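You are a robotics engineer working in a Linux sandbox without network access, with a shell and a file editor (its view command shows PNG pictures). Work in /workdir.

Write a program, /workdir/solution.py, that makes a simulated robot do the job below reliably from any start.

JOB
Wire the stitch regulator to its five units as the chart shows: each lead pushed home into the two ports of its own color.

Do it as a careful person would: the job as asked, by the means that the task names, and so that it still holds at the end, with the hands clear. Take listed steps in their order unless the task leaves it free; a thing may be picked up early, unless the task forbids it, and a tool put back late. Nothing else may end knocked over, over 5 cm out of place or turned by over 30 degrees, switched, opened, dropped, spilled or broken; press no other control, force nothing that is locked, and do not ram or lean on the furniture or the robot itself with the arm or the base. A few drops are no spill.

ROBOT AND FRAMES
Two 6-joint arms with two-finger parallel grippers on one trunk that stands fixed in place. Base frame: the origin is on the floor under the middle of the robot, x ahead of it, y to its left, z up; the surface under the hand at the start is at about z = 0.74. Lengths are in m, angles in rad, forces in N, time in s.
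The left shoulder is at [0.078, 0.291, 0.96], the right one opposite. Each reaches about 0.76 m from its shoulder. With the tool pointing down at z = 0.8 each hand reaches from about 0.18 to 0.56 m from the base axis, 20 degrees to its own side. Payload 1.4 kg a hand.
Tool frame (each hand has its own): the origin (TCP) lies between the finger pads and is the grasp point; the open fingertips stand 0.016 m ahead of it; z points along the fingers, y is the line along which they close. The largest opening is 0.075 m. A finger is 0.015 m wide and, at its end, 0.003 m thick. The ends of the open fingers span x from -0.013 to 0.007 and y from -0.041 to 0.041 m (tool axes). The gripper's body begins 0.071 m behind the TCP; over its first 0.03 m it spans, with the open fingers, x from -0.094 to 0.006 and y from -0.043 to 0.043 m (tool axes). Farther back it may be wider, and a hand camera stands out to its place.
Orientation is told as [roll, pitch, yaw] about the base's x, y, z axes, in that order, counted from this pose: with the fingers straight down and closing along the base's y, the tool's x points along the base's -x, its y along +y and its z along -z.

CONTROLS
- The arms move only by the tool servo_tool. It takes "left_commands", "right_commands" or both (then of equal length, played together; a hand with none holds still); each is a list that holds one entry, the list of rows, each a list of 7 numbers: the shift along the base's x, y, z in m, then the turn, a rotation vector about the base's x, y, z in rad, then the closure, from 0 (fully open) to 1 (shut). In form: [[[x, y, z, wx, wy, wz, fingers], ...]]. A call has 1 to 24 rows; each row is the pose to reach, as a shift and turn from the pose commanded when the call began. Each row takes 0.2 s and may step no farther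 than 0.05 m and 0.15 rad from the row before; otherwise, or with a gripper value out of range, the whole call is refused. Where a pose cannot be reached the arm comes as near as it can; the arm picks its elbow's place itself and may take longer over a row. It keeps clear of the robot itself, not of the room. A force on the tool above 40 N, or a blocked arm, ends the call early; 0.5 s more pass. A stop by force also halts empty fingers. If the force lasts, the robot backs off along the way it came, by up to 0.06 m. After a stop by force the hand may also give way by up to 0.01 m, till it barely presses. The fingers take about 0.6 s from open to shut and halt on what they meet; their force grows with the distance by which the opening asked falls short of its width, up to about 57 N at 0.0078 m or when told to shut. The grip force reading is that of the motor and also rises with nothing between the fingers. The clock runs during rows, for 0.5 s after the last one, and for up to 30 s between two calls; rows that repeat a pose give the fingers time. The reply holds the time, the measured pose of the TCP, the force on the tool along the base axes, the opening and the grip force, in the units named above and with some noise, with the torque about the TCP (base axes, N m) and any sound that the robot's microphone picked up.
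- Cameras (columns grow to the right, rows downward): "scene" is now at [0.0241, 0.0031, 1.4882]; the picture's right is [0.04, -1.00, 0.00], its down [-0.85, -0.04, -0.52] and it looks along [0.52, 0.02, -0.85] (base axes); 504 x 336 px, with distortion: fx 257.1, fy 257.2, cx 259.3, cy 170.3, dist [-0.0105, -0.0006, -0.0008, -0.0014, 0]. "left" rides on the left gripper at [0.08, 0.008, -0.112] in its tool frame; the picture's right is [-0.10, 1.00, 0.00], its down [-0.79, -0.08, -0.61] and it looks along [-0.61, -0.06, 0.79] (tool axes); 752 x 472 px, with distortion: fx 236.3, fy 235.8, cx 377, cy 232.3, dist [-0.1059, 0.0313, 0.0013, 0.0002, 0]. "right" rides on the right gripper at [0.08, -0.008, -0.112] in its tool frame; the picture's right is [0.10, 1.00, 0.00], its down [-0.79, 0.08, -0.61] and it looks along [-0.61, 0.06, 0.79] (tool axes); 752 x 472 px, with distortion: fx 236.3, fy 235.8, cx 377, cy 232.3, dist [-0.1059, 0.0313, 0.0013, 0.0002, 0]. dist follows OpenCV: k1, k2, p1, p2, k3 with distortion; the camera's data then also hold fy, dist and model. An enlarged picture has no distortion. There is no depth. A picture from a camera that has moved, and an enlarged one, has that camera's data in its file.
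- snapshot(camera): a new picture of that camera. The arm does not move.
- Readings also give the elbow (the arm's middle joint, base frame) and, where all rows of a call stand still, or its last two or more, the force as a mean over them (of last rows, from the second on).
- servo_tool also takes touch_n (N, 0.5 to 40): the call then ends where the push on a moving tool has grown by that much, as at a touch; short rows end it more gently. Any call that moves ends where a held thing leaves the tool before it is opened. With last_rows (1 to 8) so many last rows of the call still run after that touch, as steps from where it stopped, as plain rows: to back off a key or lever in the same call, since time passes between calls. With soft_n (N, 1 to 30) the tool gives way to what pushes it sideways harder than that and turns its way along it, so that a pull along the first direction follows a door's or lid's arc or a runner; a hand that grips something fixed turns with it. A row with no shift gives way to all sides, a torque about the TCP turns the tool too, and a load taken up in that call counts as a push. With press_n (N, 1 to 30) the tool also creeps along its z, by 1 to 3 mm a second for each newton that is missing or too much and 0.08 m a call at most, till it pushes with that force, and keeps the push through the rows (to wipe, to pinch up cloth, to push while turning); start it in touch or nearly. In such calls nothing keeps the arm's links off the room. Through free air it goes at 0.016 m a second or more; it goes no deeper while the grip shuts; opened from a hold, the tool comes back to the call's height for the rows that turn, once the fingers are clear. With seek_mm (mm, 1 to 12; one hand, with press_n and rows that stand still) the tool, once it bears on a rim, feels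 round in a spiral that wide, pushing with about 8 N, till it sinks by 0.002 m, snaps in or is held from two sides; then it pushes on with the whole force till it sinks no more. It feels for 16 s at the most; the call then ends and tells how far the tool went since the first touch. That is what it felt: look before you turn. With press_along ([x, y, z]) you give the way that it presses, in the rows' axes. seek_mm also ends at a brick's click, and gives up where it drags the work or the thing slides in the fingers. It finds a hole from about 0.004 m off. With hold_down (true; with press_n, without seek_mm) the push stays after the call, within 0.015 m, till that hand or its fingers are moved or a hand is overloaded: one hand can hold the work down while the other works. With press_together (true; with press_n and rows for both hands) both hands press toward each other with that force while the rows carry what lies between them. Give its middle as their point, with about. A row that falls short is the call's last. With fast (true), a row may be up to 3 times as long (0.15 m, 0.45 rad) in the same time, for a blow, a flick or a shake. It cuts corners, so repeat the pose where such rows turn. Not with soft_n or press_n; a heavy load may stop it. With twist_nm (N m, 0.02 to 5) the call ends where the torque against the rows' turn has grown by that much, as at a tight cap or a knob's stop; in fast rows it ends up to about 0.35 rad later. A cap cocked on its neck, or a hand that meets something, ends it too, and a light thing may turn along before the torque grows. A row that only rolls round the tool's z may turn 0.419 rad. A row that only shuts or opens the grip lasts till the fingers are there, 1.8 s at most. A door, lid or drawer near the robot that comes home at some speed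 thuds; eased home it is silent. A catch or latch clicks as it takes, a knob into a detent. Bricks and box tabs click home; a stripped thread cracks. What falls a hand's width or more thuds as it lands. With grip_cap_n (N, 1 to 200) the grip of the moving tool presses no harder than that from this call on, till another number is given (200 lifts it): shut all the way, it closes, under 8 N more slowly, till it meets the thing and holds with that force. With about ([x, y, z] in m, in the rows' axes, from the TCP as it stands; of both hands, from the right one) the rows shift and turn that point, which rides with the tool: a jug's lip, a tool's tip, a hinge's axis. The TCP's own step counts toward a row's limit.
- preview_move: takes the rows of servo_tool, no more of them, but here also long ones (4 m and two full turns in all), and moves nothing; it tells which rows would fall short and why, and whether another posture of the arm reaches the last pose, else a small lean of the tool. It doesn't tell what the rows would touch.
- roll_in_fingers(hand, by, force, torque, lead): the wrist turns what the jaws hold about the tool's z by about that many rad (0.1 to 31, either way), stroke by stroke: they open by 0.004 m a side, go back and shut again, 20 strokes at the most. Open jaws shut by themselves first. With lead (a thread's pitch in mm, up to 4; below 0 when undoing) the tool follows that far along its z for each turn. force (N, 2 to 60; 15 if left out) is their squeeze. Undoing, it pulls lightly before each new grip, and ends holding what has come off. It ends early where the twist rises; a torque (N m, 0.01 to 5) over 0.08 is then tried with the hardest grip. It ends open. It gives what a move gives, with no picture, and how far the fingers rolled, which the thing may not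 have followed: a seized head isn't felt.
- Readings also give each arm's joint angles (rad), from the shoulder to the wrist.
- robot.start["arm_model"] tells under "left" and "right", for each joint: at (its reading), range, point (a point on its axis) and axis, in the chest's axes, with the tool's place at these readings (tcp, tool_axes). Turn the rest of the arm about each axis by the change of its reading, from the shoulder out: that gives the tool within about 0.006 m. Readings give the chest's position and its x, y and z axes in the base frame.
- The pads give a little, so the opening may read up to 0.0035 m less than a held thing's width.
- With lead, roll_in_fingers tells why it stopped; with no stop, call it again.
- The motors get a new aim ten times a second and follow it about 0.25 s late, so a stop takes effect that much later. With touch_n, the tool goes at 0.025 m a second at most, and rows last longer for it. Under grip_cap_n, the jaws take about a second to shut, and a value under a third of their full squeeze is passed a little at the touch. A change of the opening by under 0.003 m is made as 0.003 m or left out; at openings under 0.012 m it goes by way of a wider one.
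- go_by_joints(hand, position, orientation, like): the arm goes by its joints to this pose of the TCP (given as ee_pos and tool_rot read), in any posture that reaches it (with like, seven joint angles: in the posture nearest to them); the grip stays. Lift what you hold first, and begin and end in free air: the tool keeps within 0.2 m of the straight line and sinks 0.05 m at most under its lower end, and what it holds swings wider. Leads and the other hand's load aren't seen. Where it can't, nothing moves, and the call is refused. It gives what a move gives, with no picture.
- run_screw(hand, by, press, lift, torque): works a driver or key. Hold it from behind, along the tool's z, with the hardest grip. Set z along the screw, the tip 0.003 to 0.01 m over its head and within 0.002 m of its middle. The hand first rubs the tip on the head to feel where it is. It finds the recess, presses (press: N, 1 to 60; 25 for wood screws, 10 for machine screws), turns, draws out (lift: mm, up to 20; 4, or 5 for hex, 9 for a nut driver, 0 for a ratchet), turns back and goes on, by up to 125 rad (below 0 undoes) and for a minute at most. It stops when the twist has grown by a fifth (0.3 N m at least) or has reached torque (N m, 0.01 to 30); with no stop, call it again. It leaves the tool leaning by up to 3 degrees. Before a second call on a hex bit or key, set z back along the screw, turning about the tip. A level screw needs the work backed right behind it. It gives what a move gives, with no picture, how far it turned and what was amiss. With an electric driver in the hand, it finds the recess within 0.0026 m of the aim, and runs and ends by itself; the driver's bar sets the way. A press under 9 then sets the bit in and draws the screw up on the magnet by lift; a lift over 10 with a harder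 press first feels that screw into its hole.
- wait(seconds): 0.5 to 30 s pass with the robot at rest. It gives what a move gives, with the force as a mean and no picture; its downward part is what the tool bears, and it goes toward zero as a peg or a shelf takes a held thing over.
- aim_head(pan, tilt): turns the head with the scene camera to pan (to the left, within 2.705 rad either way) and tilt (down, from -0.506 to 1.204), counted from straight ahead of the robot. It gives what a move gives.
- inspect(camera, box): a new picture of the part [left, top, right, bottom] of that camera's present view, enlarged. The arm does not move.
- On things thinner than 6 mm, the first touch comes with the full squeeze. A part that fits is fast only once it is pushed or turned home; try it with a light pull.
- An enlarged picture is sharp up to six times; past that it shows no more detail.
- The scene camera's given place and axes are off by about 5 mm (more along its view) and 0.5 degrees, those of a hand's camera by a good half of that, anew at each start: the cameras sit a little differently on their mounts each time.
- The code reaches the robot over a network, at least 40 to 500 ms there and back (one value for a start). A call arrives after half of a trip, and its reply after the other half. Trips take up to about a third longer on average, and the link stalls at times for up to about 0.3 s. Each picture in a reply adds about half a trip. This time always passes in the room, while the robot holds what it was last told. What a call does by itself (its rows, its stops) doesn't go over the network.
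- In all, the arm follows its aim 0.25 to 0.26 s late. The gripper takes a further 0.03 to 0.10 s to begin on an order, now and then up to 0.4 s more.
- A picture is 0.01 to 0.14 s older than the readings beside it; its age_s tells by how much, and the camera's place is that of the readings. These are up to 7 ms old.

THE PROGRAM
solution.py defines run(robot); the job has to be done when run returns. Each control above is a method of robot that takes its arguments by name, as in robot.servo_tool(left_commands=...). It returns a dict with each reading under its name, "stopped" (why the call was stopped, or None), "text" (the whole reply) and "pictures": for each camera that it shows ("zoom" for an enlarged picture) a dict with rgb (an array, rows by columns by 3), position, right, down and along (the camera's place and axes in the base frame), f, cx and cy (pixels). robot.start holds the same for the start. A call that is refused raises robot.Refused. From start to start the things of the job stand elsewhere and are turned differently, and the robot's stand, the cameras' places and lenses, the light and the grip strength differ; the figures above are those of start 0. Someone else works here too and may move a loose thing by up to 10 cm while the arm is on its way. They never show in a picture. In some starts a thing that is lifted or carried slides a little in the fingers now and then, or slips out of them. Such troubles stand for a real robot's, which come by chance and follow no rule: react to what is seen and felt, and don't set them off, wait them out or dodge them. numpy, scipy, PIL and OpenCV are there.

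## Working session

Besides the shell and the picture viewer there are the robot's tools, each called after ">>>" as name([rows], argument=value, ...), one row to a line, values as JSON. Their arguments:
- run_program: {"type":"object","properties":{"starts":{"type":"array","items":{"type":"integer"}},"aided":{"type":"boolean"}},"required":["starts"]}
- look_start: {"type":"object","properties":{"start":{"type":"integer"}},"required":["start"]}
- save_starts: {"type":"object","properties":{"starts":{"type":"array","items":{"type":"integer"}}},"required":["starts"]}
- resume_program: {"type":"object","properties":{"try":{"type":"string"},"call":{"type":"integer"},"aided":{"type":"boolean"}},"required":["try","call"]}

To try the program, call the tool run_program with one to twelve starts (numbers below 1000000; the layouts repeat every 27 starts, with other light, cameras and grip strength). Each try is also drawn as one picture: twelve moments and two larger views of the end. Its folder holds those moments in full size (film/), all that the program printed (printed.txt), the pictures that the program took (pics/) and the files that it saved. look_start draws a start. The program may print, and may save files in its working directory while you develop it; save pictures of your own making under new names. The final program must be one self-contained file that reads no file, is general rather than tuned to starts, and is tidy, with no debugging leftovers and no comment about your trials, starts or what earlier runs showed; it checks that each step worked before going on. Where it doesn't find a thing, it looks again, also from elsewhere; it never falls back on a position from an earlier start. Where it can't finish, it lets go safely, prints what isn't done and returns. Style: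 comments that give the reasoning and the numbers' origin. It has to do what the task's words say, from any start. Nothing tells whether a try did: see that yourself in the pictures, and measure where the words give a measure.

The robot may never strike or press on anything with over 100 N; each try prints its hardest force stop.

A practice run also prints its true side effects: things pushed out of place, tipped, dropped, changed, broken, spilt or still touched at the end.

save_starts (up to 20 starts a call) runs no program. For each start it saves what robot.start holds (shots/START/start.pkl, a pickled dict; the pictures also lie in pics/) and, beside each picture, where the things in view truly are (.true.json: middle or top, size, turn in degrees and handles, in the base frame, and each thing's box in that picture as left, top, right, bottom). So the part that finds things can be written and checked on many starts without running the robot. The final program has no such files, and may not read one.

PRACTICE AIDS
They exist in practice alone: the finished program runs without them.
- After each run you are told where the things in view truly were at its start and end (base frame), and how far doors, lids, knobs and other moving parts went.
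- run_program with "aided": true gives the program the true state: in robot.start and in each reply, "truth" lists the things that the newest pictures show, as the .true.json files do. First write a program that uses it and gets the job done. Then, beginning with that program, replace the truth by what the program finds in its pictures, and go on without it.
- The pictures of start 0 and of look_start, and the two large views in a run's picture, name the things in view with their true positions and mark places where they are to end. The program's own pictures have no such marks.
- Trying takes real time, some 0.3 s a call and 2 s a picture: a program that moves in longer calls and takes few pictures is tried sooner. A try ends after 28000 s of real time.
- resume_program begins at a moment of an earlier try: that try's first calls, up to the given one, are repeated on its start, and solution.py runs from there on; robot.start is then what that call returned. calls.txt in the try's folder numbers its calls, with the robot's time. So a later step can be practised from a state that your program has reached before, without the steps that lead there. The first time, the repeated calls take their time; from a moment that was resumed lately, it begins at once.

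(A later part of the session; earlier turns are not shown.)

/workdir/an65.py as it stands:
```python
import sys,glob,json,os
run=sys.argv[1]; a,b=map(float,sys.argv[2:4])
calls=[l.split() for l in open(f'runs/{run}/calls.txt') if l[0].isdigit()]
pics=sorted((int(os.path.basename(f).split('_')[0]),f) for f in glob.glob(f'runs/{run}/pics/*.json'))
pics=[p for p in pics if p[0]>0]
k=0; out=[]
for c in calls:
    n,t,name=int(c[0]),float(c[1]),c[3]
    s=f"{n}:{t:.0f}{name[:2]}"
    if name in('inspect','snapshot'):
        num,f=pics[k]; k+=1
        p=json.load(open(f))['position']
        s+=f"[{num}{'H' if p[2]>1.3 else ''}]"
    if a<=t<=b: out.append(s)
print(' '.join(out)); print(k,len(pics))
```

>>> run_program(starts=[107,3010,3011,3012,3013,3014,3015,3016,3017,3018,3019,3020])

```text
start 107: the program ran to its end; ended at 1353 s after 803 calls; force stops 1, the hardest at 40 N; side effects: none; picture: runs/063_start107/film.png
truly, at the start (base frame, m): black lead middle [0.461, 0.33, 0.743]; black plug middle [0.373, 0.398, 0.747], turned 105.0 degrees; black plug middle [0.395, 0.317, 0.747], turned 105.0 degrees; yellow lead middle [0.446, 0.15, 0.743]; yellow plug middle [0.341, 0.178, 0.747], turned 102.0 degrees; yellow plug middle [0.358, 0.096, 0.747], turned 102.0 degrees; green lead middle [0.471, -0.068, 0.744]; green plug middle [0.426, -0.063, 0.747], turned 68.0 degrees; green plug middle [0.395, -0.141, 0.747], turned 68.0 degrees; blue lead middle [0.417, -0.052, 0.743]; blue plug middle [0.315, -0.016, 0.747], turned 93.0 degrees; blue plug middle [0.32, -0.1, 0.747], turned 93.0 degrees; red lead middle [0.452, -0.336, 0.743]; red plug middle [0.353, -0.332, 0.747], turned 97.0 degrees; red plug middle [0.364, -0.416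, 0.747], turned 97.0 degrees
truly, at the end (base frame, m): black lead middle [0.437, 0.218, 0.76]; black plug middle [0.48, 0.335, 0.782], turned -90.0 degrees; black plug middle [0.48, 0.1, 0.782], turned -90.0 degrees; yellow lead middle [0.429, 0.166, 0.763]; yellow plug middle [0.481, 0.255, 0.782], turned -90.0 degrees; yellow plug middle [0.481, 0.051, 0.782], turned -91.0 degrees; green lead middle [0.393, 0.081, 0.759]; green plug middle [0.481, 0.0, 0.782], turned -90.0 degrees; green plug middle [0.481, 0.178, 0.782], turned -90.0 degrees; blue lead middle [0.456, -0.107, 0.762]; blue plug middle [0.479, -0.05, 0.782], turned -90.0 degrees; blue plug middle [0.479, -0.205, 0.782], turned -90.0 degrees; red lead middle [0.415, -0.215, 0.761]; red plug middle [0.49, -0.1, 0.782], turned -90.0 degrees; red plug middle [0.49, -0.315, 0.782], turned -91.0 degrees; quilting thread cone middle [0.425, 0.55, 0.79], turned -90.0 degrees
Setback with the yellow lead: the fingers do not hold the plug alone
Setback with the green lead: stopped in row 4 (left hand): the force on the tool passed its limit at 40 N (the readings are from after the stop); the commanded pose is now the measured one
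Setback with the green lead: the plug did not go in
Setback with the green lead: the fingers did not get round the plug
All ten plugs are home.

start 3010: the program ran to its end; ended at 1307 s after 795 calls; force stops 0; side effects: none; picture: runs/063_start3010/film.png
truly, at the start (base frame, m): black lead middle [0.47, 0.327, 0.746]; black plug middle [0.447, 0.404, 0.747], turned 59.0 degrees; black plug middle [0.404, 0.332, 0.747], turned 59.0 degrees; yellow lead middle [0.414, 0.248, 0.743]; yellow plug middle [0.304, 0.285, 0.747], turned 103.0 degrees; yellow plug middle [0.323, 0.204, 0.747], turned 103.0 degrees; green lead middle [0.473, 0.04, 0.743]; green plug middle [0.406, 0.072, 0.747], turned 85.0 degrees; green plug middle [0.399, -0.012, 0.747], turned 85.0 degrees; blue lead middle [0.359, -0.06, 0.743]; blue plug middle [0.257, -0.008, 0.747], turned 95.0 degrees; blue plug middle [0.264, -0.091, 0.747], turned 95.0 degrees; red lead middle [0.449, -0.304, 0.743]; red plug middle [0.357, -0.27, 0.747], turned 80.0 degrees; red plug middle [0.342, -0.353, 0.747], turned 80.0 degrees
truly, at the end (base frame, m): black lead middle [0.442, 0.279, 0.771]; black plug middle [0.48, 0.385, 0.782], turned 91.0 degrees; black plug middle [0.48, 0.15, 0.782], turned -90.0 degrees; yellow lead middle [0.452, 0.232, 0.764]; yellow plug middle [0.481, 0.305, 0.782], turned -90.0 degrees; yellow plug middle [0.481, 0.1, 0.782], turned -90.0 degrees; green lead middle [0.458, 0.151, 0.76]; green plug middle [0.481, 0.228, 0.782], turned -90.0 degrees; green plug middle [0.482, 0.05, 0.782], turned -90.0 degrees; blue lead middle [0.452, -0.058, 0.762]; blue plug middle [0.479, 0.0, 0.782], turned -89.0 degrees; blue plug middle [0.479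, -0.155, 0.782], turned -91.0 degrees; red lead middle [0.42, -0.165, 0.761]; red plug middle [0.49, -0.05, 0.782], turned -90.0 degrees; red plug middle [0.49, -0.265, 0.782], turned -90.0 degrees
Setback with the black lead: the plug did not go in
All ten plugs are home.

start 3011: the program ran to its end; ended at 1007 s after 619 calls; force stops 0; side effects: none; picture: runs/063_start3011/film.png
truly, at the start (base frame, m): black lead middle [0.461, 0.364, 0.743]; black plug middle [0.37, 0.425, 0.747], turned 79.0 degrees; black plug middle [0.354, 0.342, 0.747], turned 79.0 degrees; yellow lead middle [0.511, 0.246, 0.744]; yellow plug middle [0.443, 0.236, 0.747], turned 129.0 degrees; yellow plug middle [0.496, 0.171, 0.747], turned 129.0 degrees; green lead middle [0.531, 0.044, 0.743]; green plug middle [0.475, 0.071, 0.747], turned 100.0 degrees; green plug middle [0.489, -0.012, 0.747], turned 100.0 degrees; blue lead middle [0.518, -0.156, 0.743]; blue plug middle [0.462, -0.168, 0.747], turned 91.0 degrees; blue plug middle [0.463, -0.252, 0.747], turned 91.0 degrees; red lead middle [0.464, -0.263, 0.743]; red plug middle [0.349, -0.261, 0.747], turned 111.0 degrees; red plug middle [0.379, -0.339, 0.747], turned 111.0 degrees
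truly, at the end (base frame, m): black lead middle [0.464, 0.277, 0.761]; black plug middle [0.53, 0.385, 0.782], turned -90.0 degrees; black plug middle [0.53, 0.15, 0.782], turned -90.0 degrees; yellow lead middle [0.476, 0.185, 0.77]; yellow plug middle [0.531, 0.305, 0.782], turned -90.0 degrees; yellow plug middle [0.532, 0.1, 0.782], turned -90.0 degrees; green lead middle [0.477, 0.156, 0.754]; green plug middle [0.531, 0.05, 0.782], turned -90.0 degrees; green plug middle [0.531, 0.228, 0.782], turned -90.0 degrees; blue lead middle [0.493, -0.078, 0.762]; blue plug middle [0.529, 0.0, 0.782], turned -90.0 degrees; blue plug middle [0.529, -0.155, 0.782], turned -90.0 degrees; red lead middle [0.448, -0.157, 0.765]; red plug middle [0.54, -0.265, 0.782], turned -90.0 degrees; red plug middle [0.54, -0.05, 0.782], turned -90.0 degrees
All ten plugs are home.

start 3012: the program ran to its end; ended at 931 s after 531 calls; force stops 0; side effects: none; picture: runs/063_start3012/film.png
truly, at the start (base frame, m): black lead middle [0.474, 0.329, 0.747]; black plug middle [0.431, 0.433, 0.747], turned 84.0 degrees; black plug middle [0.422, 0.349, 0.747], turned 84.0 degrees; yellow lead middle [0.422, 0.21, 0.743]; yellow plug middle [0.312, 0.21, 0.747], turned 112.0 degrees; yellow plug middle [0.344, 0.132, 0.747], turned 112.0 degrees; green lead middle [0.413, 0.062, 0.743]; green plug middle [0.304, 0.079, 0.747], turned 104.0 degrees; green plug middle [0.324, -0.002, 0.747], turned 104.0 degrees; blue lead middle [0.458, -0.164, 0.743]; blue plug middle [0.404, -0.125, 0.747], turned 59.0 degrees; blue plug middle [0.36, -0.197, 0.747], turned 59.0 degrees; red lead middle [0.455, -0.33, 0.743]; red plug middle [0.36, -0.322, 0.747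], turned 93.0 degrees; red plug middle [0.364, -0.406, 0.747], turned 93.0 degrees
truly, at the end (base frame, m): black lead middle [0.44, 0.22, 0.771]; black plug middle [0.48, 0.335, 0.782], turned -90.0 degrees; black plug middle [0.48, 0.1, 0.782], turned -90.0 degrees; yellow lead middle [0.454, 0.16, 0.76]; yellow plug middle [0.482, 0.255, 0.782], turned -90.0 degrees; yellow plug middle [0.481, 0.05, 0.782], turned -90.0 degrees; green lead middle [0.388, 0.089, 0.76]; green plug middle [0.481, 0.0, 0.782], turned -90.0 degrees; green plug middle [0.481, 0.178, 0.782], turned -90.0 degrees; blue lead middle [0.47, -0.133, 0.761]; blue plug middle [0.479, -0.05, 0.782], turned -90.0 degrees; blue plug middle [0.479, -0.205, 0.782], turned -90.0 degrees; red lead middle [0.419, -0.214, 0.761]; red plug middle [0.49, -0.1, 0.782], turned -90.0 degrees; red plug middle [0.49, -0.315, 0.782], turned -90.0 degrees; quilting thread cone middle [0.425, 0.55, 0.79], turned -90.0 degrees
All ten plugs are home.

start 3013: the program ran to its end; ended at 1102 s after 638 calls; force stops 1, the hardest at 40 N; side effects: none; picture: runs/063_start3013/film.png
truly, at the start (base frame, m): black lead middle [0.469, 0.372, 0.743]; black plug middle [0.361, 0.359, 0.747], turned 120.0 degrees; black plug middle [0.403, 0.286, 0.747], turned 120.0 degrees; yellow lead middle [0.463, 0.078, 0.743]; yellow plug middle [0.379, 0.138, 0.747], turned 82.0 degrees; yellow plug middle [0.345, 0.05, 0.747], turned 86.0 degrees; green lead middle [0.476, 0.064, 0.744]; green plug middle [0.367, 0.092, 0.747], turned 97.0 degrees; green plug middle [0.383, 0.009, 0.747], turned 98.0 degrees; blue lead middle [0.518, -0.094, 0.743]; blue plug middle [0.437, -0.046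, 0.747], turned 95.0 degrees; blue plug middle [0.444, -0.129, 0.747], turned 95.0 degrees; red lead middle [0.518, -0.27, 0.743]; red plug middle [0.453, -0.239, 0.747], turned 69.0 degrees; red plug middle [0.423, -0.317, 0.747], turned 69.0 degrees
truly, at the end (base frame, m): black lead middle [0.508, 0.269, 0.761]; black plug middle [0.53, 0.385, 0.782], turned -90.0 degrees; black plug middle [0.53, 0.15, 0.782], turned -90.0 degrees; yellow lead middle [0.499, 0.202, 0.76]; yellow plug middle [0.531, 0.305, 0.782], turned -90.0 degrees; yellow plug middle [0.531, 0.1, 0.782], turned -90.0 degrees; green lead middle [0.456, 0.137, 0.766]; green plug middle [0.532, 0.05, 0.782], turned -90.0 degrees; green plug middle [0.532, 0.228, 0.782], turned -90.0 degrees; blue lead middle [0.515, -0.075, 0.759]; blue plug middle [0.529, 0.0, 0.782], turned -90.0 degrees; blue plug middle [0.529, -0.155, 0.782], turned -90.0 degrees; red lead middle [0.477, -0.158, 0.765]; red plug middle [0.54, -0.05, 0.782], turned -90.0 degrees; red plug middle [0.54, -0.265, 0.782], turned 21.0 degrees
Setback with the blue lead: the fingers do not hold the plug alone
Setback with the blue lead: stopped in row 3 (right hand): the force on the tool passed its limit at 40 N (the readings are from after the stop); the commanded pose is now the measured one
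All ten plugs are home.

start 3014: the program ran to its end; ended at 1352 s after 704 calls; force stops 0; side effects: none; picture: runs/063_start3014/film.png
truly, at the start (base frame, m): black lead middle [0.477, 0.397, 0.743]; black plug middle [0.419, 0.436, 0.747], turned 89.0 degrees; black plug middle [0.417, 0.352, 0.747], turned 89.0 degrees; yellow lead middle [0.389, 0.259, 0.743]; yellow plug middle [0.295, 0.317, 0.747], turned 81.0 degrees; yellow plug middle [0.282, 0.234, 0.747], turned 81.0 degrees; green lead middle [0.451, 0.106, 0.743]; green plug middle [0.343, 0.12, 0.747], turned 127.0 degrees; green plug middle [0.394, 0.053, 0.748], turned 127.0 degrees; blue lead middle [0.377, 0.042, 0.743]; blue plug middle [0.269, 0.035, 0.747], turned 116.0 degrees; blue plug middle [0.306, -0.04, 0.747], turned 116.0 degrees; red lead middle [0.459, -0.21, 0.743]; red plug middle [0.354, -0.216, 0.747], turned 121.0 degrees; red plug middle [0.398, -0.288, 0.747], turned 121.0 degrees; quilting thread cone middle [0.425, 0.65, 0.79], turned -90.0 degrees
truly, at the end (base frame, m): black lead middle [0.456, 0.293, 0.764]; black plug middle [0.48, 0.2, 0.782], turned -91.0 degrees; black plug middle [0.48, 0.435, 0.782], turned 90.0 degrees; yellow lead middle [0.445, 0.239, 0.762]; yellow plug middle [0.482, 0.355, 0.782], turned -90.0 degrees; yellow plug middle [0.481, 0.15, 0.782], turned -90.0 degrees; green lead middle [0.457, 0.223, 0.777]; green plug middle [0.481, 0.1, 0.782], turned 90.0 degrees; green plug middle [0.478, 0.277, 0.783], turned -88.0 degrees; blue lead middle [0.458, -0.005, 0.762]; blue plug middle [0.479, 0.05, 0.782], turned -90.0 degrees; blue plug middle [0.48, -0.105, 0.782], turned -90.0 degrees; red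 lead middle [0.453, -0.105, 0.76]; red plug middle [0.49, 0.0, 0.782], turned -90.0 degrees; red plug middle [0.49, -0.215, 0.782], turned -90.0 degrees
Setback with the green lead: the fingers do not hold the plug alone
All ten plugs are home.

start 3015: the program ran to its end; ended at 1423 s after 825 calls; force stops 0; side effects: none; picture: runs/063_start3015/film.png
truly, at the start (base frame, m): black lead middle [0.515, 0.269, 0.743]; black plug middle [0.432, 0.334, 0.747], turned 94.0 degrees; black plug middle [0.438, 0.251, 0.747], turned 94.0 degrees; yellow lead middle [0.521, 0.117, 0.744]; yellow plug middle [0.439, 0.166, 0.747], turned 122.0 degrees; yellow plug middle [0.483, 0.095, 0.747], turned 122.0 degrees; green lead middle [0.527, -0.053, 0.743]; green plug middle [0.461, -0.019, 0.747], turned 96.0 degrees; green plug middle [0.47, -0.102, 0.747], turned 96.0 degrees; blue lead middle [0.526, -0.216, 0.743]; blue plug middle [0.487, -0.184, 0.747], turned 82.0 degrees; blue plug middle [0.475, -0.267, 0.747], turned 82.0 degrees; red lead middle [0.518, -0.398, 0.743]; red plug middle [0.45, -0.39, 0.747], turned 79.0 degrees; red plug middle [0.434, -0.473, 0.747], turned 79.0 degrees
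truly, at the end (base frame, m): black lead middle [0.456, 0.17, 0.759]; black plug middle [0.53, 0.05, 0.782], turned -90.0 degrees; black plug middle [0.53, 0.285, 0.782], turned -90.0 degrees; yellow lead middle [0.504, 0.084, 0.761]; yellow plug middle [0.531, 0.205, 0.782], turned -90.0 degrees; yellow plug middle [0.531, 0.0, 0.782], turned -90.0 degrees; green lead middle [0.469, 0.036, 0.772]; green plug middle [0.532, 0.128, 0.782], turned -90.0 degrees; green plug middle [0.531, -0.05, 0.782], turned -90.0 degrees; blue lead middle [0.487, -0.171, 0.766]; blue plug middle [0.529, -0.1, 0.782], turned -90.0 degrees; blue plug middle [0.529, -0.255, 0.782], turned -90.0 degrees; red lead middle [0.482, -0.259, 0.776]; red plug middle [0.54, -0.15, 0.782], turned -90.0 degrees; red plug middle [0.54, -0.365, 0.782], turned -90.0 degrees; quilting thread cone middle [0.475, 0.5, 0.79], turned -90.0 degrees
Setback with the red lead: the fingers do not hold the plug alone
All ten plugs are home.

start 3016: the program ran to its end; ended at 1246 s after 746 calls; force stops 0; side effects: none; picture: runs/063_start3016/film.png
truly, at the start (base frame, m): black lead middle [0.501, 0.405, 0.743]; black plug middle [0.406, 0.469, 0.747], turned 97.0 degrees; black plug middle [0.416, 0.386, 0.747], turned 97.0 degrees; yellow lead middle [0.514, 0.138, 0.744]; yellow plug middle [0.45, 0.139, 0.747], turned 81.0 degrees; yellow plug middle [0.437, 0.056, 0.747], turned 81.0 degrees; green lead middle [0.454, 0.04, 0.743]; green plug middle [0.366, 0.088, 0.747], turned 73.0 degrees; green plug middle [0.342, 0.007, 0.747], turned 73.0 degrees; blue lead middle [0.516, -0.091, 0.743]; blue plug middle [0.437, -0.036, 0.747], turned 87.0 degrees; blue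 plug middle [0.433, -0.12, 0.747], turned 87.0 degrees; red lead middle [0.51, -0.266, 0.743]; red plug middle [0.412, -0.287, 0.747], turned 127.0 degrees; red plug middle [0.463, -0.354, 0.747], turned 127.0 degrees
truly, at the end (base frame, m): black lead middle [0.452, 0.276, 0.757]; black plug middle [0.529, 0.15, 0.781], turned -90.0 degrees; black plug middle [0.53, 0.385, 0.782], turned -90.0 degrees; yellow lead middle [0.495, 0.204, 0.764]; yellow plug middle [0.531, 0.305, 0.782], turned -90.0 degrees; yellow plug middle [0.531, 0.1, 0.782], turned -90.0 degrees; green lead middle [0.452, 0.119, 0.764]; green plug middle [0.531, 0.228, 0.782], turned -90.0 degrees; green plug middle [0.531, 0.05, 0.782], turned -91.0 degrees; blue lead middle [0.511, -0.096, 0.759]; blue plug middle [0.529, 0.0, 0.782], turned -90.0 degrees; blue plug middle [0.529, -0.155, 0.782], turned -90.0 degrees; red lead middle [0.466, -0.16, 0.761]; red plug middle [0.54, -0.05, 0.782], turned -90.0 degrees; red plug middle [0.54, -0.265, 0.782], turned -90.0 degrees
Setback with the black lead: the fingers do not hold the plug alone
Setback with the green lead: stopped in row 1 (left hand): the held thing left the tool; the commanded pose is now the measured one
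All ten plugs are home.

start 3017: the program ran to its end; ended at 1022 s after 572 calls; force stops 0; side effects: none; picture: runs/063_start3017/film.png
truly, at the start (base frame, m): black lead middle [0.442, 0.427, 0.743]; black plug middle [0.333, 0.436, 0.747], turned 109.0 degrees; black plug middle [0.36, 0.356, 0.747], turned 109.0 degrees; yellow lead middle [0.5, 0.215, 0.743]; yellow plug middle [0.392, 0.237, 0.747], turned 125.0 degrees; yellow plug middle [0.44, 0.169, 0.747], turned 125.0 degrees; green lead middle [0.494, 0.046, 0.743]; green plug middle [0.402, 0.091, 0.747], turned 81.0 degrees; green plug middle [0.389, 0.008, 0.747], turned 81.0 degrees; blue lead middle [0.528, -0.105, 0.753]; blue plug middle [0.458, -0.047, 0.747], turned 110.0 degrees; blue plug middle [0.486, -0.126, 0.747], turned 110.0 degrees; red lead middle [0.517, -0.265, 0.743]; red plug middle [0.429, -0.246, 0.747], turned 92.0 degrees; red plug middle [0.432, -0.33, 0.747], turned 92.0 degrees
truly, at the end (base frame, m): black lead middle [0.45, 0.269, 0.762]; black plug middle [0.53, 0.385, 0.782], turned -90.0 degrees; black plug middle [0.53, 0.15, 0.782], turned -90.0 degrees; yellow lead middle [0.498, 0.195, 0.76]; yellow plug middle [0.531, 0.305, 0.782], turned -90.0 degrees; yellow plug middle [0.531, 0.1, 0.782], turned -90.0 degrees; green lead middle [0.441, 0.133, 0.758]; green plug middle [0.531, 0.05, 0.782], turned -90.0 degrees; green plug middle [0.531, 0.228, 0.782], turned -89.0 degrees; blue lead middle [0.485, -0.079, 0.775]; blue plug middle [0.529, 0.0, 0.782], turned -90.0 degrees; blue plug middle [0.529, -0.155, 0.782], turned -90.0 degrees; red lead middle [0.47, -0.159, 0.76]; red plug middle [0.54, -0.05, 0.782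], turned -90.0 degrees; red plug middle [0.54, -0.265, 0.782], turned -90.0 degrees
All ten plugs are home.

start 3018: the program ran to its end; ended at 1050 s after 594 calls; force stops 0; side effects: none; picture: runs/063_start3018/film.png
truly, at the start (base frame, m): black lead middle [0.527, 0.362, 0.743]; black plug middle [0.466, 0.422, 0.747], turned 87.0 degrees; black plug middle [0.462, 0.338, 0.747], turned 87.0 degrees; yellow lead middle [0.515, 0.198, 0.744]; yellow plug middle [0.448, 0.251, 0.747], turned 71.0 degrees; yellow plug middle [0.42, 0.172, 0.747], turned 71.0 degrees; green lead middle [0.443, 0.082, 0.743]; green plug middle [0.336, 0.111, 0.747], turned 97.0 degrees; green plug middle [0.346, 0.028, 0.747], turned 97.0 degrees; blue lead middle [0.521, -0.112, 0.743]; blue plug middle [0.442, -0.092, 0.747], turned 100.0 degrees; blue plug middle [0.457, -0.175, 0.747], turned 100.0 degrees; red lead middle [0.515, -0.268, 0.743]; red plug middle [0.417, -0.277, 0.747], turned 114.0 degrees; red plug middle [0.452, -0.354, 0.747], turned 114.0 degrees; quilting thread cone middle [0.475, 0.6, 0.79], turned -90.0 degrees
truly, at the end (base frame, m): black lead middle [0.484, 0.27, 0.776]; black plug middle [0.53, 0.385, 0.782], turned -89.0 degrees; black plug middle [0.53, 0.15, 0.782], turned -90.0 degrees; yellow lead middle [0.497, 0.214, 0.76]; yellow plug middle [0.531, 0.305, 0.782], turned -90.0 degrees; yellow plug middle [0.531, 0.1, 0.782], turned -90.0 degrees; green lead middle [0.467, 0.168, 0.766]; green plug middle [0.531, 0.05, 0.782], turned 90.0 degrees; green plug middle [0.531, 0.228, 0.782], turned -89.0 degrees; blue lead middle [0.486, -0.076, 0.757]; blue plug middle [0.529, 0.0, 0.782], turned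 -90.0 degrees; blue plug middle [0.529, -0.155, 0.782], turned -90.0 degrees; red lead middle [0.463, -0.161, 0.761]; red plug middle [0.54, -0.05, 0.782], turned -90.0 degrees; red plug middle [0.54, -0.265, 0.782], turned -90.0 degrees
All ten plugs are home.

start 3019: the program ran to its end; ended at 1094 s after 654 calls; force stops 0; side effects: none; picture: runs/063_start3019/film.png
truly, at the start (base frame, m): black lead middle [0.483, 0.307, 0.743]; black plug middle [0.375, 0.304, 0.747], turned 115.0 degrees; black plug middle [0.41, 0.227, 0.747], turned 115.0 degrees; yellow lead middle [0.458, 0.11, 0.743]; yellow plug middle [0.363, 0.17, 0.747], turned 85.0 degrees; yellow plug middle [0.355, 0.086, 0.747], turned 85.0 degrees; green lead middle [0.512, -0.005, 0.743]; green plug middle [0.437, 0.082, 0.747], turned 93.0 degrees; green plug middle [0.441, -0.002, 0.747], turned 93.0 degrees; blue lead middle [0.417, -0.184, 0.743]; blue plug middle [0.317, -0.122, 0.747], turned 89.0 degrees; blue plug middle [0.316, -0.206, 0.747], turned 89.0 degrees; red lead middle [0.524, -0.294, 0.743]; red plug middle [0.458, -0.205, 0.748], turned 95.0 degrees; red plug middle [0.465, -0.289, 0.747], turned 95.0 degrees; quilting thread cone middle [0.475, 0.5, 0.79], turned -90.0 degrees
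truly, at the end (base frame, m): black lead middle [0.499, 0.167, 0.761]; black plug middle [0.53, 0.285, 0.782], turned -90.0 degrees; black plug middle [0.53, 0.05, 0.782], turned -91.0 degrees; yellow lead middle [0.507, 0.095, 0.759]; yellow plug middle [0.532, 0.205, 0.782], turned -90.0 degrees; yellow plug middle [0.531, 0.0, 0.782], turned -90.0 degrees; green lead middle [0.501, 0.028, 0.768]; green plug middle [0.531, 0.128, 0.782], turned -90.0 degrees; green plug middle [0.531, -0.05, 0.782], turned -90.0 degrees; blue lead middle [0.495, -0.163, 0.761]; blue plug middle [0.529, -0.1, 0.782], turned -90.0 degrees; blue plug middle [0.529, -0.255, 0.782], turned -90.0 degrees; red lead middle [0.502, -0.259, 0.771]; red plug middle [0.54, -0.15, 0.782], turned -90.0 degrees; red plug middle [0.54, -0.365, 0.782], turned -90.0 degrees; quilting thread cone middle [0.475, 0.5, 0.79], turned -90.0 degrees
Setback with the green lead: the fingers do not hold the plug alone
All ten plugs are home.

start 3020: the program ran to its end; ended at 1106 s after 574 calls; force stops 0; side effects: none; picture: runs/063_start3020/film.png
truly, at the start (base frame, m): black lead middle [0.456, 0.433, 0.743]; black plug middle [0.375, 0.515, 0.747], turned 89.0 degrees; black plug middle [0.374, 0.431, 0.747], turned 89.0 degrees; yellow lead middle [0.452, 0.374, 0.746]; yellow plug middle [0.35, 0.391, 0.747], turned 103.0 degrees; yellow plug middle [0.37, 0.309, 0.747], turned 103.0 degrees; green lead middle [0.401, 0.165, 0.743]; green plug middle [0.297, 0.2, 0.747], turned 94.0 degrees; green plug middle [0.302, 0.117, 0.747], turned 94.0 degrees; blue lead middle [0.378, 0.009, 0.743]; blue plug middle [0.288, 0.069, 0.747], turned 79.0 degrees;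 blue plug middle [0.272, -0.014, 0.747], turned 79.0 degrees; red lead middle [0.419, -0.206, 0.743]; red plug middle [0.332, -0.133, 0.747], turned 72.0 degrees; red plug middle [0.305, -0.212, 0.747], turned 72.0 degrees; wiring chart middle [0.711, 0.158, 0.873], turned -88.0 degrees
truly, at the end (base frame, m): black lead middle [0.403, 0.327, 0.759]; black plug middle [0.48, 0.2, 0.782], turned -90.0 degrees; black plug middle [0.48, 0.435, 0.782], turned -90.0 degrees; yellow lead middle [0.464, 0.262, 0.762]; yellow plug middle [0.481, 0.355, 0.782], turned -90.0 degrees; yellow plug middle [0.481, 0.15, 0.782], turned -90.0 degrees; green lead middle [0.45, 0.185, 0.762]; green plug middle [0.481, 0.278, 0.782], turned -90.0 degrees; green plug middle [0.481, 0.1, 0.782], turned -90.0 degrees; blue lead middle [0.385, -0.028, 0.76]; blue plug middle [0.479, -0.105, 0.782], turned -90.0 degrees; blue plug middle [0.479, 0.05, 0.782], turned -90.0 degrees; red lead middle [0.456, -0.11, 0.76]; red plug middle [0.49, 0.0, 0.782], turned -90.0 degrees; red plug middle [0.49, -0.215, 0.782], turned -90.0 degrees
Setback with the yellow lead: the fingers do not hold the plug alone
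All ten plugs are home.
```

```bash
cd /workdir; python3 an65.py 063_start3014 0 1400 | tr ' ' '\n' | awk '{printf "%s ", $0; if ($0 ~ /go$/) printf "\n"}' | cut -c1-1500 | tail -22
```

```text
92:165se 93:165in[116] 94:167se 95:168in[119] 96:170se 97:170in[121] 98:172se 99:175se 100:177se 101:178se 102:181se 103:182in[128] 104:184se 105:186se 106:186in[131] 107:190se 108:191sn[134] 109:194se 110:194in[136] 111:196se 112:198se 113:199sn[140] 114:201se 115:203se 116:206se 117:208se 118:209sn[146] 119:212se 120:213sn[148] 121:215se 122:218se 123:219sn[151] 124:220se 125:222se 126:224se 127:227se 128:228in[157H] 129:229in[158H] 130:230in[159H] 131:244go 
132:248se 133:248in[163] 134:250se 135:250in[165] 136:252se 137:253in[167] 138:255se 139:260se 140:262se 141:263se 142:265se 143:269se 144:270in[175H] 145:271in[176H] 146:272in[177H] 147:278go 
148:282se 149:282in[181] 150:284se 151:285in[183] 152:287se 153:287in[185] 154:289se 155:293se 156:295se 157:296se 158:298se 159:305se 160:306se 161:306in[194H] 162:307in[195H] 163:309in[196H] 164:314go 
165:318se 166:319in[200] 167:321se 168:321in[202] 169:323se 170:324in[204] 171:326se 172:328se 173:328in[207] 174:332se 175:333sn[210] 176:336se 177:336in[212] 178:338se 179:341se 180:341sn[215] 181:344se 182:345se 183:347se 184:350se 185:352se 186:353sn[222] 187:356se 188:357sn[224] 189:359se 190:362se 191:363sn[227] 192:365se 193:368se 194:369sn[230] 195:371se 196:372se 197:374se 198:377se 199:378in[236H] 200:379in[237H] 201:380in[238H] 202:386go 
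203:391se 204:391in[241] 205:393se 206:394in[244] 207:396se 208:396in[246] 209:398se 210:404se 211:406se 212:407se 213:409se 214:411se 215:417se 216:417in[255H] 217:418in[256H] 218:420in[257H] 219:422go 
220:426se 221:426in[260] 222:429se 223:430in[262] 224:432se 225:432in[264] 226:434se 227:436se 228:436in[267] 229:440se 230:440sn[270] 231:443se 232:444in[272] 233:446se 234:448se 235:448sn[275] 236:451se 237:453se 238:455se 239:455sn[279] 240:458se 241:460se 242:462se 243:464se 244:466se 245:467sn[286] 246:471se 247:471sn[288] 248:473se 249:476se 250:477sn[291] 251:479se 252:482se 253:483sn[294] 254:484se 255:486se 256:488se 257:492se 258:492in[300H] 259:493in[301H] 260:495in[302H] 261:499go 
262:504se 263:506se 264:506in[306] 265:508se 266:509in[308] 267:511se 268:511in[310] 269:513se 270:516se 271:518se 272:520se 273:522se 274:522in[317] 275:526se 276:527se 277:528in[320] 278:533se 279:533sn[322] 280:536se 281:537in[324] 282:539se 283:541se 284:541sn[327] 285:544se 286:546se 287:548se 288:551se 289:551sn[333] 290:555se 291:556sn[335] 292:558se 293:561se 294:561sn[338] 295:565se 296:566sn[340] 297:568se 298:571se 299:571sn[343] 300:573se 301:577se 302:577sn[347] 303:579se 304:581se 305:582go 
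306:583sn[351] 307:585se 308:587se 309:588go 
310:589sn[355] 311:592se 312:594se 313:599se 314:599in[359] 315:604se 316:604sn[361] 317:607se 318:607in[363] 319:610se 320:612se 321:612sn[367] 322:615se 323:616se 324:619se 325:622se 326:622sn[372] 327:626se 328:626sn[374] 329:628se 330:632se 331:632sn[377] 332:636se 333:636sn[379] 334:638se 335:642se 336:642sn[383] 337:644se 338:647se 339:648sn[386] 340:650se 341:652se 342:653go 
343:654sn[390] 344:656se 345:658se 346:663se 347:663in[394] 348:668se 349:668sn[396] 350:671se 351:673se 352:675se 353:676sn[400] 354:678se 355:680se 356:682se 357:685se 358:685sn[406] 359:689se 360:690sn[408] 361:692se 362:695se 363:695sn[411] 364:699se 365:700sn[413] 366:701se 367:703se 368:705se 369:708se 370:708in[418H] 371:710in[419H] 372:711in[420H] 373:713go 
374:717se 375:717sn[424] 376:720se 377:720sn[426] 378:722se 379:722sn[428] 380:724se 381:726se 382:727se 383:731se 384:731sn[433] 385:735se 386:735sn[435] 387:739se 388:740sn[437] 389:741se 390:743se 391:745se 392:748se 393:748in[442H] 394:750in[443H] 395:751in[445H] 396:755go 
397:758se 398:759in[448] 399:761se 400:761in[450] 401:764se 402:764in[452] 403:766se 404:771se 405:773se 406:775se 407:776se 408:781se 409:782in[459H] 410:783in[460H] 411:785in[461H] 412:787go 
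413:792se 414:794se 415:794in[466] 416:796se 417:797in[468] 418:799se 419:799in[470] 420:801se 421:804se 422:806se 423:807se 424:810se 425:810in[476] 426:812se 427:814se 428:815in[479] 429:817se 430:819se 431:820se 432:822se 433:822in[484] 434:824se 435:826se 436:828se 437:833se 438:833in[489H] 439:834in[490H] 440:836in[492H] 441:841go 
442:847se 443:847in[495] 444:849se 445:850in[497] 446:852se 447:852in[499] 448:854se 449:858se 450:860se 451:861se 452:863se 453:863in[505] 454:866se 455:868se 456:868in[508] 457:872se 458:873sn[510] 459:875se 460:876in[512] 461:878se 462:880se 463:881sn[516] 464:882se 465:885se 466:887se 467:887sn[520] 468:890se 469:891se 470:894se 471:896se 472:897sn[525] 473:900se 474:901sn[527] 475:903se 476:906se 477:907sn[530] 478:908se 479:910se 480:912se 481:915se 482:915in[535H] 483:917in[536H] 484:919in[537H] 485:926go 
486:932se 487:934se 488:934in[542] 489:936se 490:936in[544] 491:939se 492:939in[546] 493:941se 494:946se 495:948se 496:950se 497:952se 498:956se 499:957in[553H] 500:958in[554H] 501:960in[555H] 502:969go 
503:974se 504:974in[558] 505:976se 506:977in[560] 507:979se 508:979in[562] 509:981se 510:985se 511:986se 512:988se 513:991se 514:992in[569] 515:994se 516:996se 517:997se 518:998in[573] 519:1001se 520:1001sn[575] 521:1004se 522:1004in[577] 523:1007se 524:1009se 525:1009sn[580] 526:1012se 527:1014se 528:1016se 529:1018se 530:1019sn[585] 531:1023se 532:1023sn[587] 533:1027se 534:1027sn[589] 535:1029se 536:1031se 537:1033se 538:1036se 539:1036in[594H] 540:1038in[595H] 541:1040in[597H] 542:1045go 
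543:1049se 544:1049in[600] 545:1051se 546:1052in[602] 547:1054se 548:1054in[604] 549:1056se 550:1061se 551:1063se 552:1065se 553:1066se 554:1071se 555:1072in[611H] 556:1073in[612H] 557:1075in[613H] 558:1077go 
559:1082se 560:1083in[616] 561:1085se 562:1086in[618] 563:1088se 564:1088in[620] 565:1090se 566:1092se 567:1092in[623] 568:1098se 569:1098sn[626] 570:1101se 571:1101in[628] 572:1103se 573:1105se 574:1106sn[631] 575:1108se 576:1110se 577:1112se 578:1115se 579:1116sn[636] 580:1120se 581:1120sn[638] 582:1122se 583:1125se 584:1126sn[641] 585:1127se 586:1129se 587:1131se 588:1135se 589:1135in[646H] 590:1137in[647H] 591:1138in[648H] 592:1143go 
593:1146se 594:1146in[651] 595:1148se 596:1149in[653] 597:1151se 598:1152in[655] 599:1154se 600:1158se 601:1160se 602:1162se 603:1164se 604:1168se 605:1169in[663H] 606:1170in[664H] 607:1172in[665H] 608:1175go 
609:1180se 610:1181in[668] 611:1183se 612:1183in[670] 613:1185se 614:1186in[672] 615:1188se 616:1190se 617:1192se 618:1194se 619:1196se 620:1196in[678] 621:1198se 622:1200se 623:1201se 624:1202in[682] 625:1206se 626:1206sn[684] 627:1209se 628:1209in[686] 629:1212se 630:1214se 631:1214sn[689] 632:1217se 633:1218se 634:1221se 635:1223se 636:1224sn[695] 637:1228se 638:1228sn[697] 639:1230se 640:1234se 641:1234sn[700] 642:1236se 643:1237se 644:1239se 645:1242se 646:1243in[705H] 647:1244in[706H] 648:1246in[707H] 649:1249go 
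650:1252se 651:1253in[710] 652:1255se 653:1255in[712] 654:1258se 655:1258in[714] 656:1260se 657:1265se 658:1267se 659:1268se 660:1270se 661:1275se 662:1275in[721H] 663:1277in[722H] 664:1279in[723H] 665:1281go 
666:1286se 667:1286in[727] 668:1288se 669:1289in[729] 670:1291se 671:1291in[731] 672:1293se 673:1295se 674:1295in[734] 675:1300se 676:1301sn[736] 677:1304se 678:1304in[738] 679:1306se 680:1308se 681:1309sn[741] 682:1311se 683:1313se 684:1315se 685:1315sn[745] 686:1318se 687:1320se 688:1322se 689:1325se 690:1325sn[750] 691:1329se 692:1329sn[752] 693:1331se 694:1335se 695:1335sn[755] 696:1339se 697:1339sn[757] 698:1341se 699:1343se 700:1345se 701:1348se 702:1348in[762H] 703:1350in[763H] 704:1351in[764H] 254 254 
```

View /workdir/runs/063_start3014/film.png

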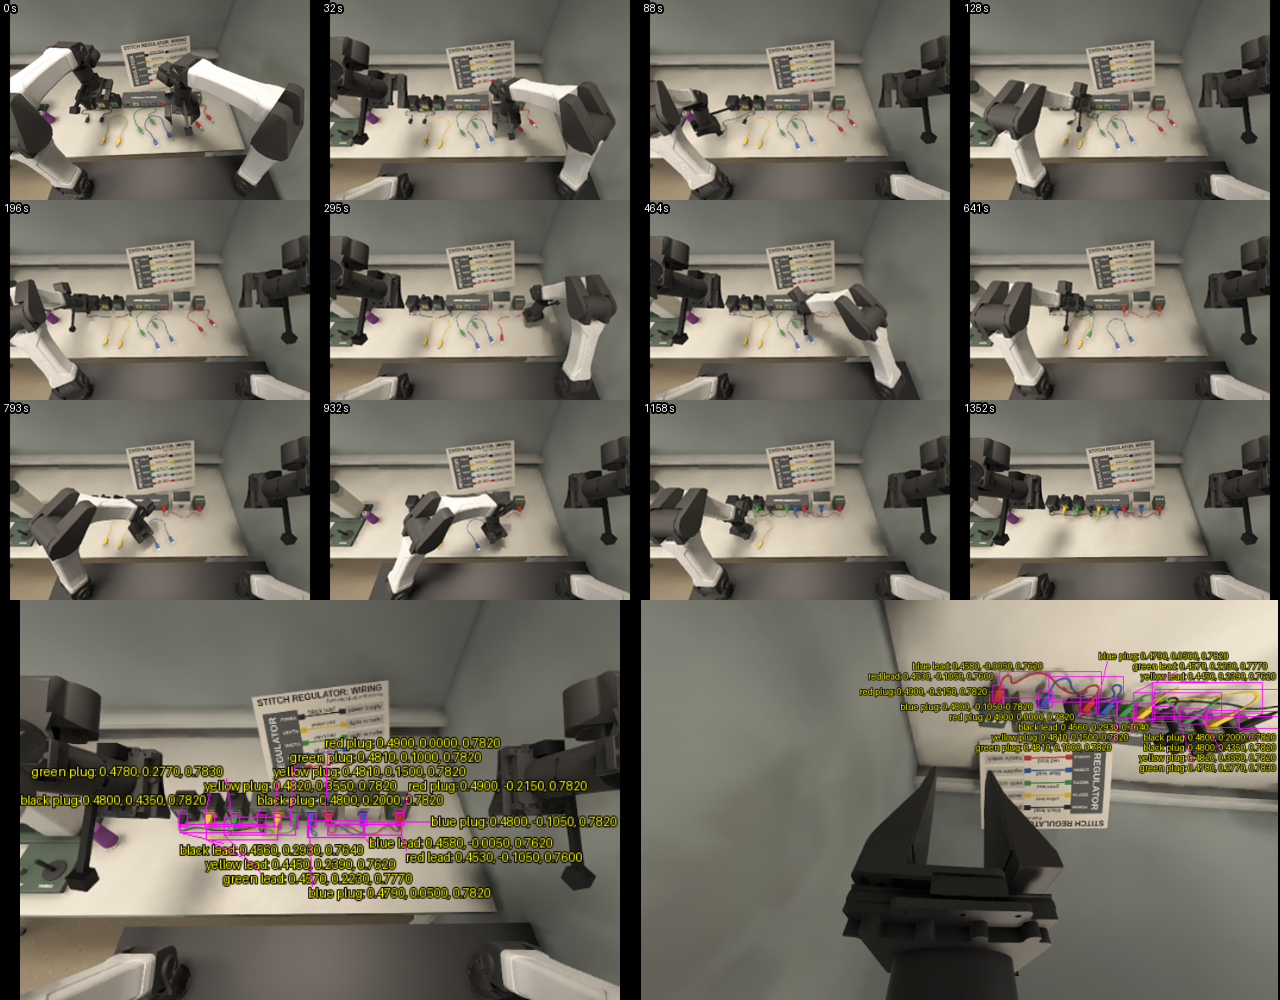

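```bash
cd /workdir; python3 - <<'E'
import cv2,glob,numpy as np
def g(n,box=None):
    f=glob.glob(f'runs/063_start3014/pics/{n:03d}_*.png')[0]; im=cv2.imread(f)
    if box: im=im[box[1]:box[3],box[0]:box[2]]
    im=cv2.resize(im,(600,400),interpolation=cv2.INTER_CUBIC); cv2.putText(im,str(n),(4,16),0,0.6,(255,0,255),2); return im
b=(290,190,470,310)
ims=[g(347,b),g(386,b),g(413,b),g(428,b),g(437,b),g(418),g(442),g(762,(100,40,400,240)),g(757)]
cv2.imwrite('o.png',np.vstack([np.hstack(ims[i:i+3]) for i in range(0,9,3)]))
E
```

```text
(no output)
```

View /workdir/o.png

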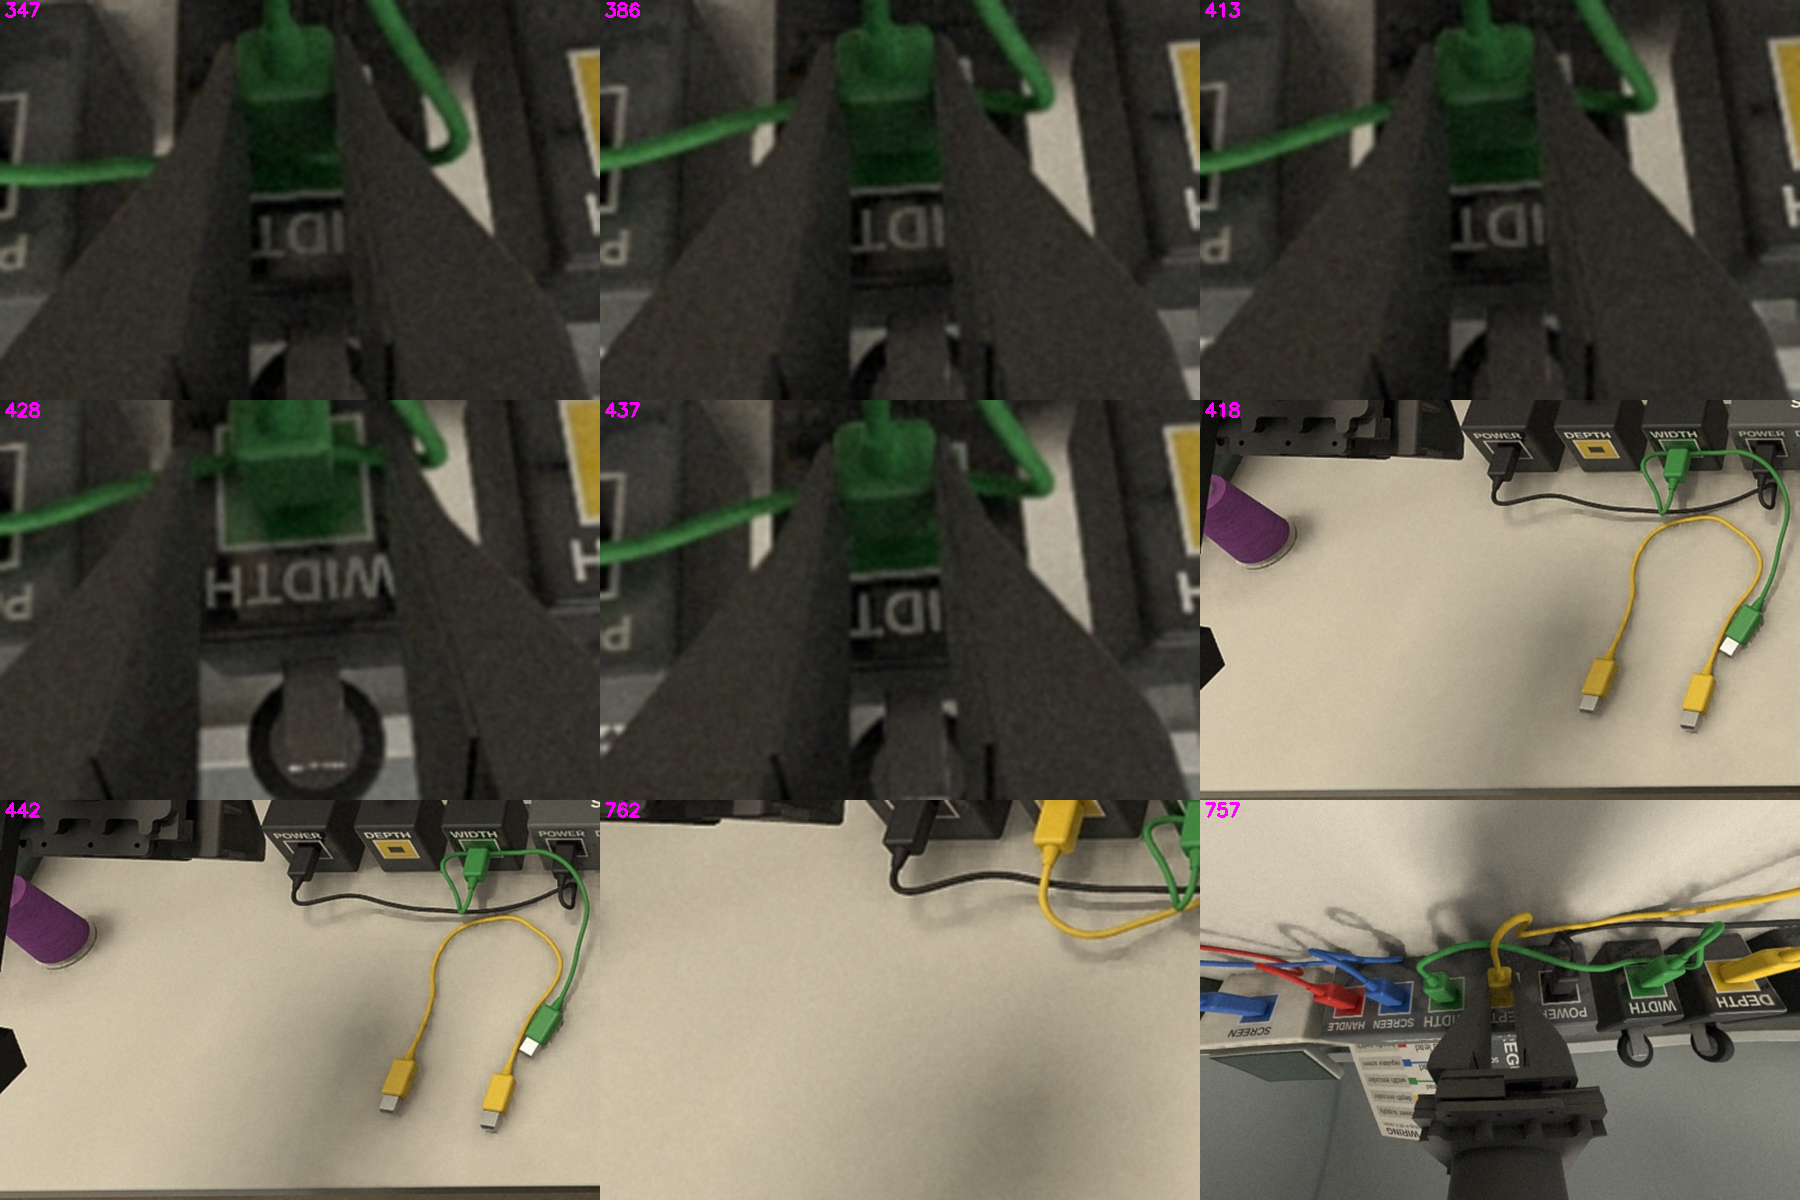

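```bash
cd /workdir; for r in 3016 3013 107; do echo == $r; python3 an65.py 063_start$r 0 1500 | head -1 | tr ' ' '\n' | python3 -c "
import sys,re
c=[l.strip() for l in sys.stdin if l.strip()]
segs=[[]]
for x in c:
    if x.endswith('go'): segs.append([])
    segs[-1].append(x)
for s in segs:
    pat=''.join('H' if 'H]' in x else 'z' if 'in[' in x else 'S' if 'sn[' in x else 'G' if x.endswith('go') else '.' for x in s)
    pics=[re.search(r'\[(\d+)',x).group(1) for x in s if '[' in x and 'H]' not in x]
    if s: print(s[0],pat,pics[-1] if pics else '')
"; done; cmp solution.py sol_063.py && cmp solution.py runs/063_start3020/solution.py && echo identical; grep -nE "DBG|note\(|open\(|pickle|truth|start [0-9]" solution.py
```

```text
== 3016
1:2se ...HHH 
7:8go G.Sz.S.S.S. 19
18:23go G.Sz.S.S.S.HHH 32
32:43go G.z.z.z......HHH 46
48:72go G.z.z.z.z.....z..z.S.z..S....S.S..S.S....HHH 103
92:139go G.z.z.z......HHH 120
108:166go G.z.z.z..z.S.z..S....S.S..S.S....HHH 164
144:224go G.z.z.z......HHH 180
160:256go G.z.z.z......HHH 198
176:283go G.z.z.z......HHH 216
192:312go G.z.z.z..z.S.z..S...S....S....S.S.S....HHH 264
234:381go G.z.z.z......HHH 279
250:410go G.z.z.z......HHH 297
266:436go G.z.z.z..z.S.z..S....S.S.S....HHH 334
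299:486go G.S.S.S...S.S.S....HHH 357
321:532go G.z.z.z......HHH 372
337:567go G..z.z.z.....z..z.z.S.z..S...S.....S.S..S..S....HHH 428
388:647go G.S.S.S....S..S.S....HHH 453
412:684go G.z.z.z..z.S.z..S.....S.S..S..S....HHH 493
450:748go G.z.z.z......HHH 508
466:779go G..z.z.z.z.....z.....HHH 534
490:824go G.z.z.z......HHH 550
506:853go G..z.z.z.z.....z...z.S.z..S...S....S.S..S....HHH 601
554:927go G.z.z.z.....z...z.S.z..S....S.S..S....HHH 644
595:994go G.z.z.z......HHH 658
611:1025go G.z.z.z......HHH 675
627:1057go G.z.z.z.....z.. 697
642:1081go G...HHH 
649:1092go G.S.S.S...S.S.S....HHH 722
671:1127go G.z.z.z.....z...z.S.z..S....S..S..S....HHH 765
713:1193go G.z.z.z..z.S.z..S....S.S..S....HHH 800
== 3013
1:2se ...HHH 
7:8go G.Sz.S.S.S. 19
18:24go G.Sz.S.S.S.HHH 33
32:47go G.z.z.z......HHH 46
48:76go G.z.z.z.....z..z....z...z....z....HHH 96
85:135go G.z.z.z.....z...z....z..z.S.z..S....S.S.S....HHH 153
133:213go G.z.z.z.......HHH 169
150:243go G.z.z. 186
156:254go G.HHH 
161:265go G.z.z.z..z.z.S.z..S...S....S.S..S....HHH 229
201:339go G.z.z.z......HHH 244
217:376go G.z.z.z.....z...z.S.z..S...S.....S.S..S..S....HHH 300
266:458go G.z.z.z......HHH 315
282:486go G.z.z.z..z.S.z..S.....S.S..S.S.S..S..S..S....HHH 368
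330:571go G.z.z.z.z......HHH 385
348:603go G.z.z.z.....z..z.S.z..S...S....S.S.S....HHH 432
391:674go G.z.z.z......HHH 447
407:703go G.z.z.z..z.S.z..S....S.S..S....HHH 484
441:763go G.z.z.z......HHH 499
457:794go G.z.z.z......HHH 516
473:823go G..z.z.z..z.S.z..S....S.S..S....HHH 554
508:882go G.z.z.z..z.S.z..S....S..S.S....HHH 589
542:939go G..z.z.z.....z...z.S.z..S....S..S.S....HHH 633
584:1013go G.z.z.z......HHH 647
600:1042go G.z.z.z..z.S.z..S....S....S.S..S....HHH 690
== 107
1:2se ...HHH 
7:7go G.Sz.S.S.S. 19
18:22go G.Sz.S.S.S.HHH 32
32:43go G.z.z.z......HHH 46
48:72go G.z.z.z..z.S.z..S...S....S.S.S....HHH 95
85:129go G..z.z.z.....z..z.S.z..S....S.S..S....HHH 143
126:196go G.z.z.z......HHH 159
142:226go G..z.z.z.....z....HHH 185
163:266go G.z.z.z......HHH 201
179:293go G.z.z.z..z.S.z..S...S....S.S..S....HHH 245
217:355go G.z.z.z......HHH 260
233:382go G.z.z.z......HHH 277
249:410go G.z.z.z......HHH 295
265:436go G.z.z.z.....z...z.S.z..S....S.S.S.S....HHH 341
307:506go G.z.z.z......HHH 356
323:539go G.z.z.z......HHH 374
339:573go G.z.z.z......HHH 391
355:601go G.z.z. 406
361:611go G.HHH 
366:627go G.z.z.z......HHH 419
382:659go G.z.z.z......HHH 436
398:693go G..z.z.z......HHH 454
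415:723go G..z.z.z..z.S.z..S....S.S.S..S....HHH 495
452:785go G..z.z.z.....z...z....z..z....z..z....z..z....HHH 546
501:856go G.z.z.z.z.z.z.z.z..z.z...HHH 576
529:896go G.z.z.z.z.....z..z.S.z..S....S..S..S....HHH 619
572:966go G.z.z.z......HHH 633
588:995go G.z.z.z.....z...z.S.z..S.....S.S..S..S....HHH 682
633:1064go G.z.z.z.....z..z.S.z..S.....S..S.S..S....HHH 727
677:1136go G.z.z.z......HHH 742
693:1166go G.z.z.z.....z..z.S.z..S....S.S..S.S....HHH 787
735:1236go G.z.z.z......HHH 801
751:1267go G.z.z.z.....z..z.S.z..z.S.z..z.S...S....S.S..S....HHH 858
identical
```

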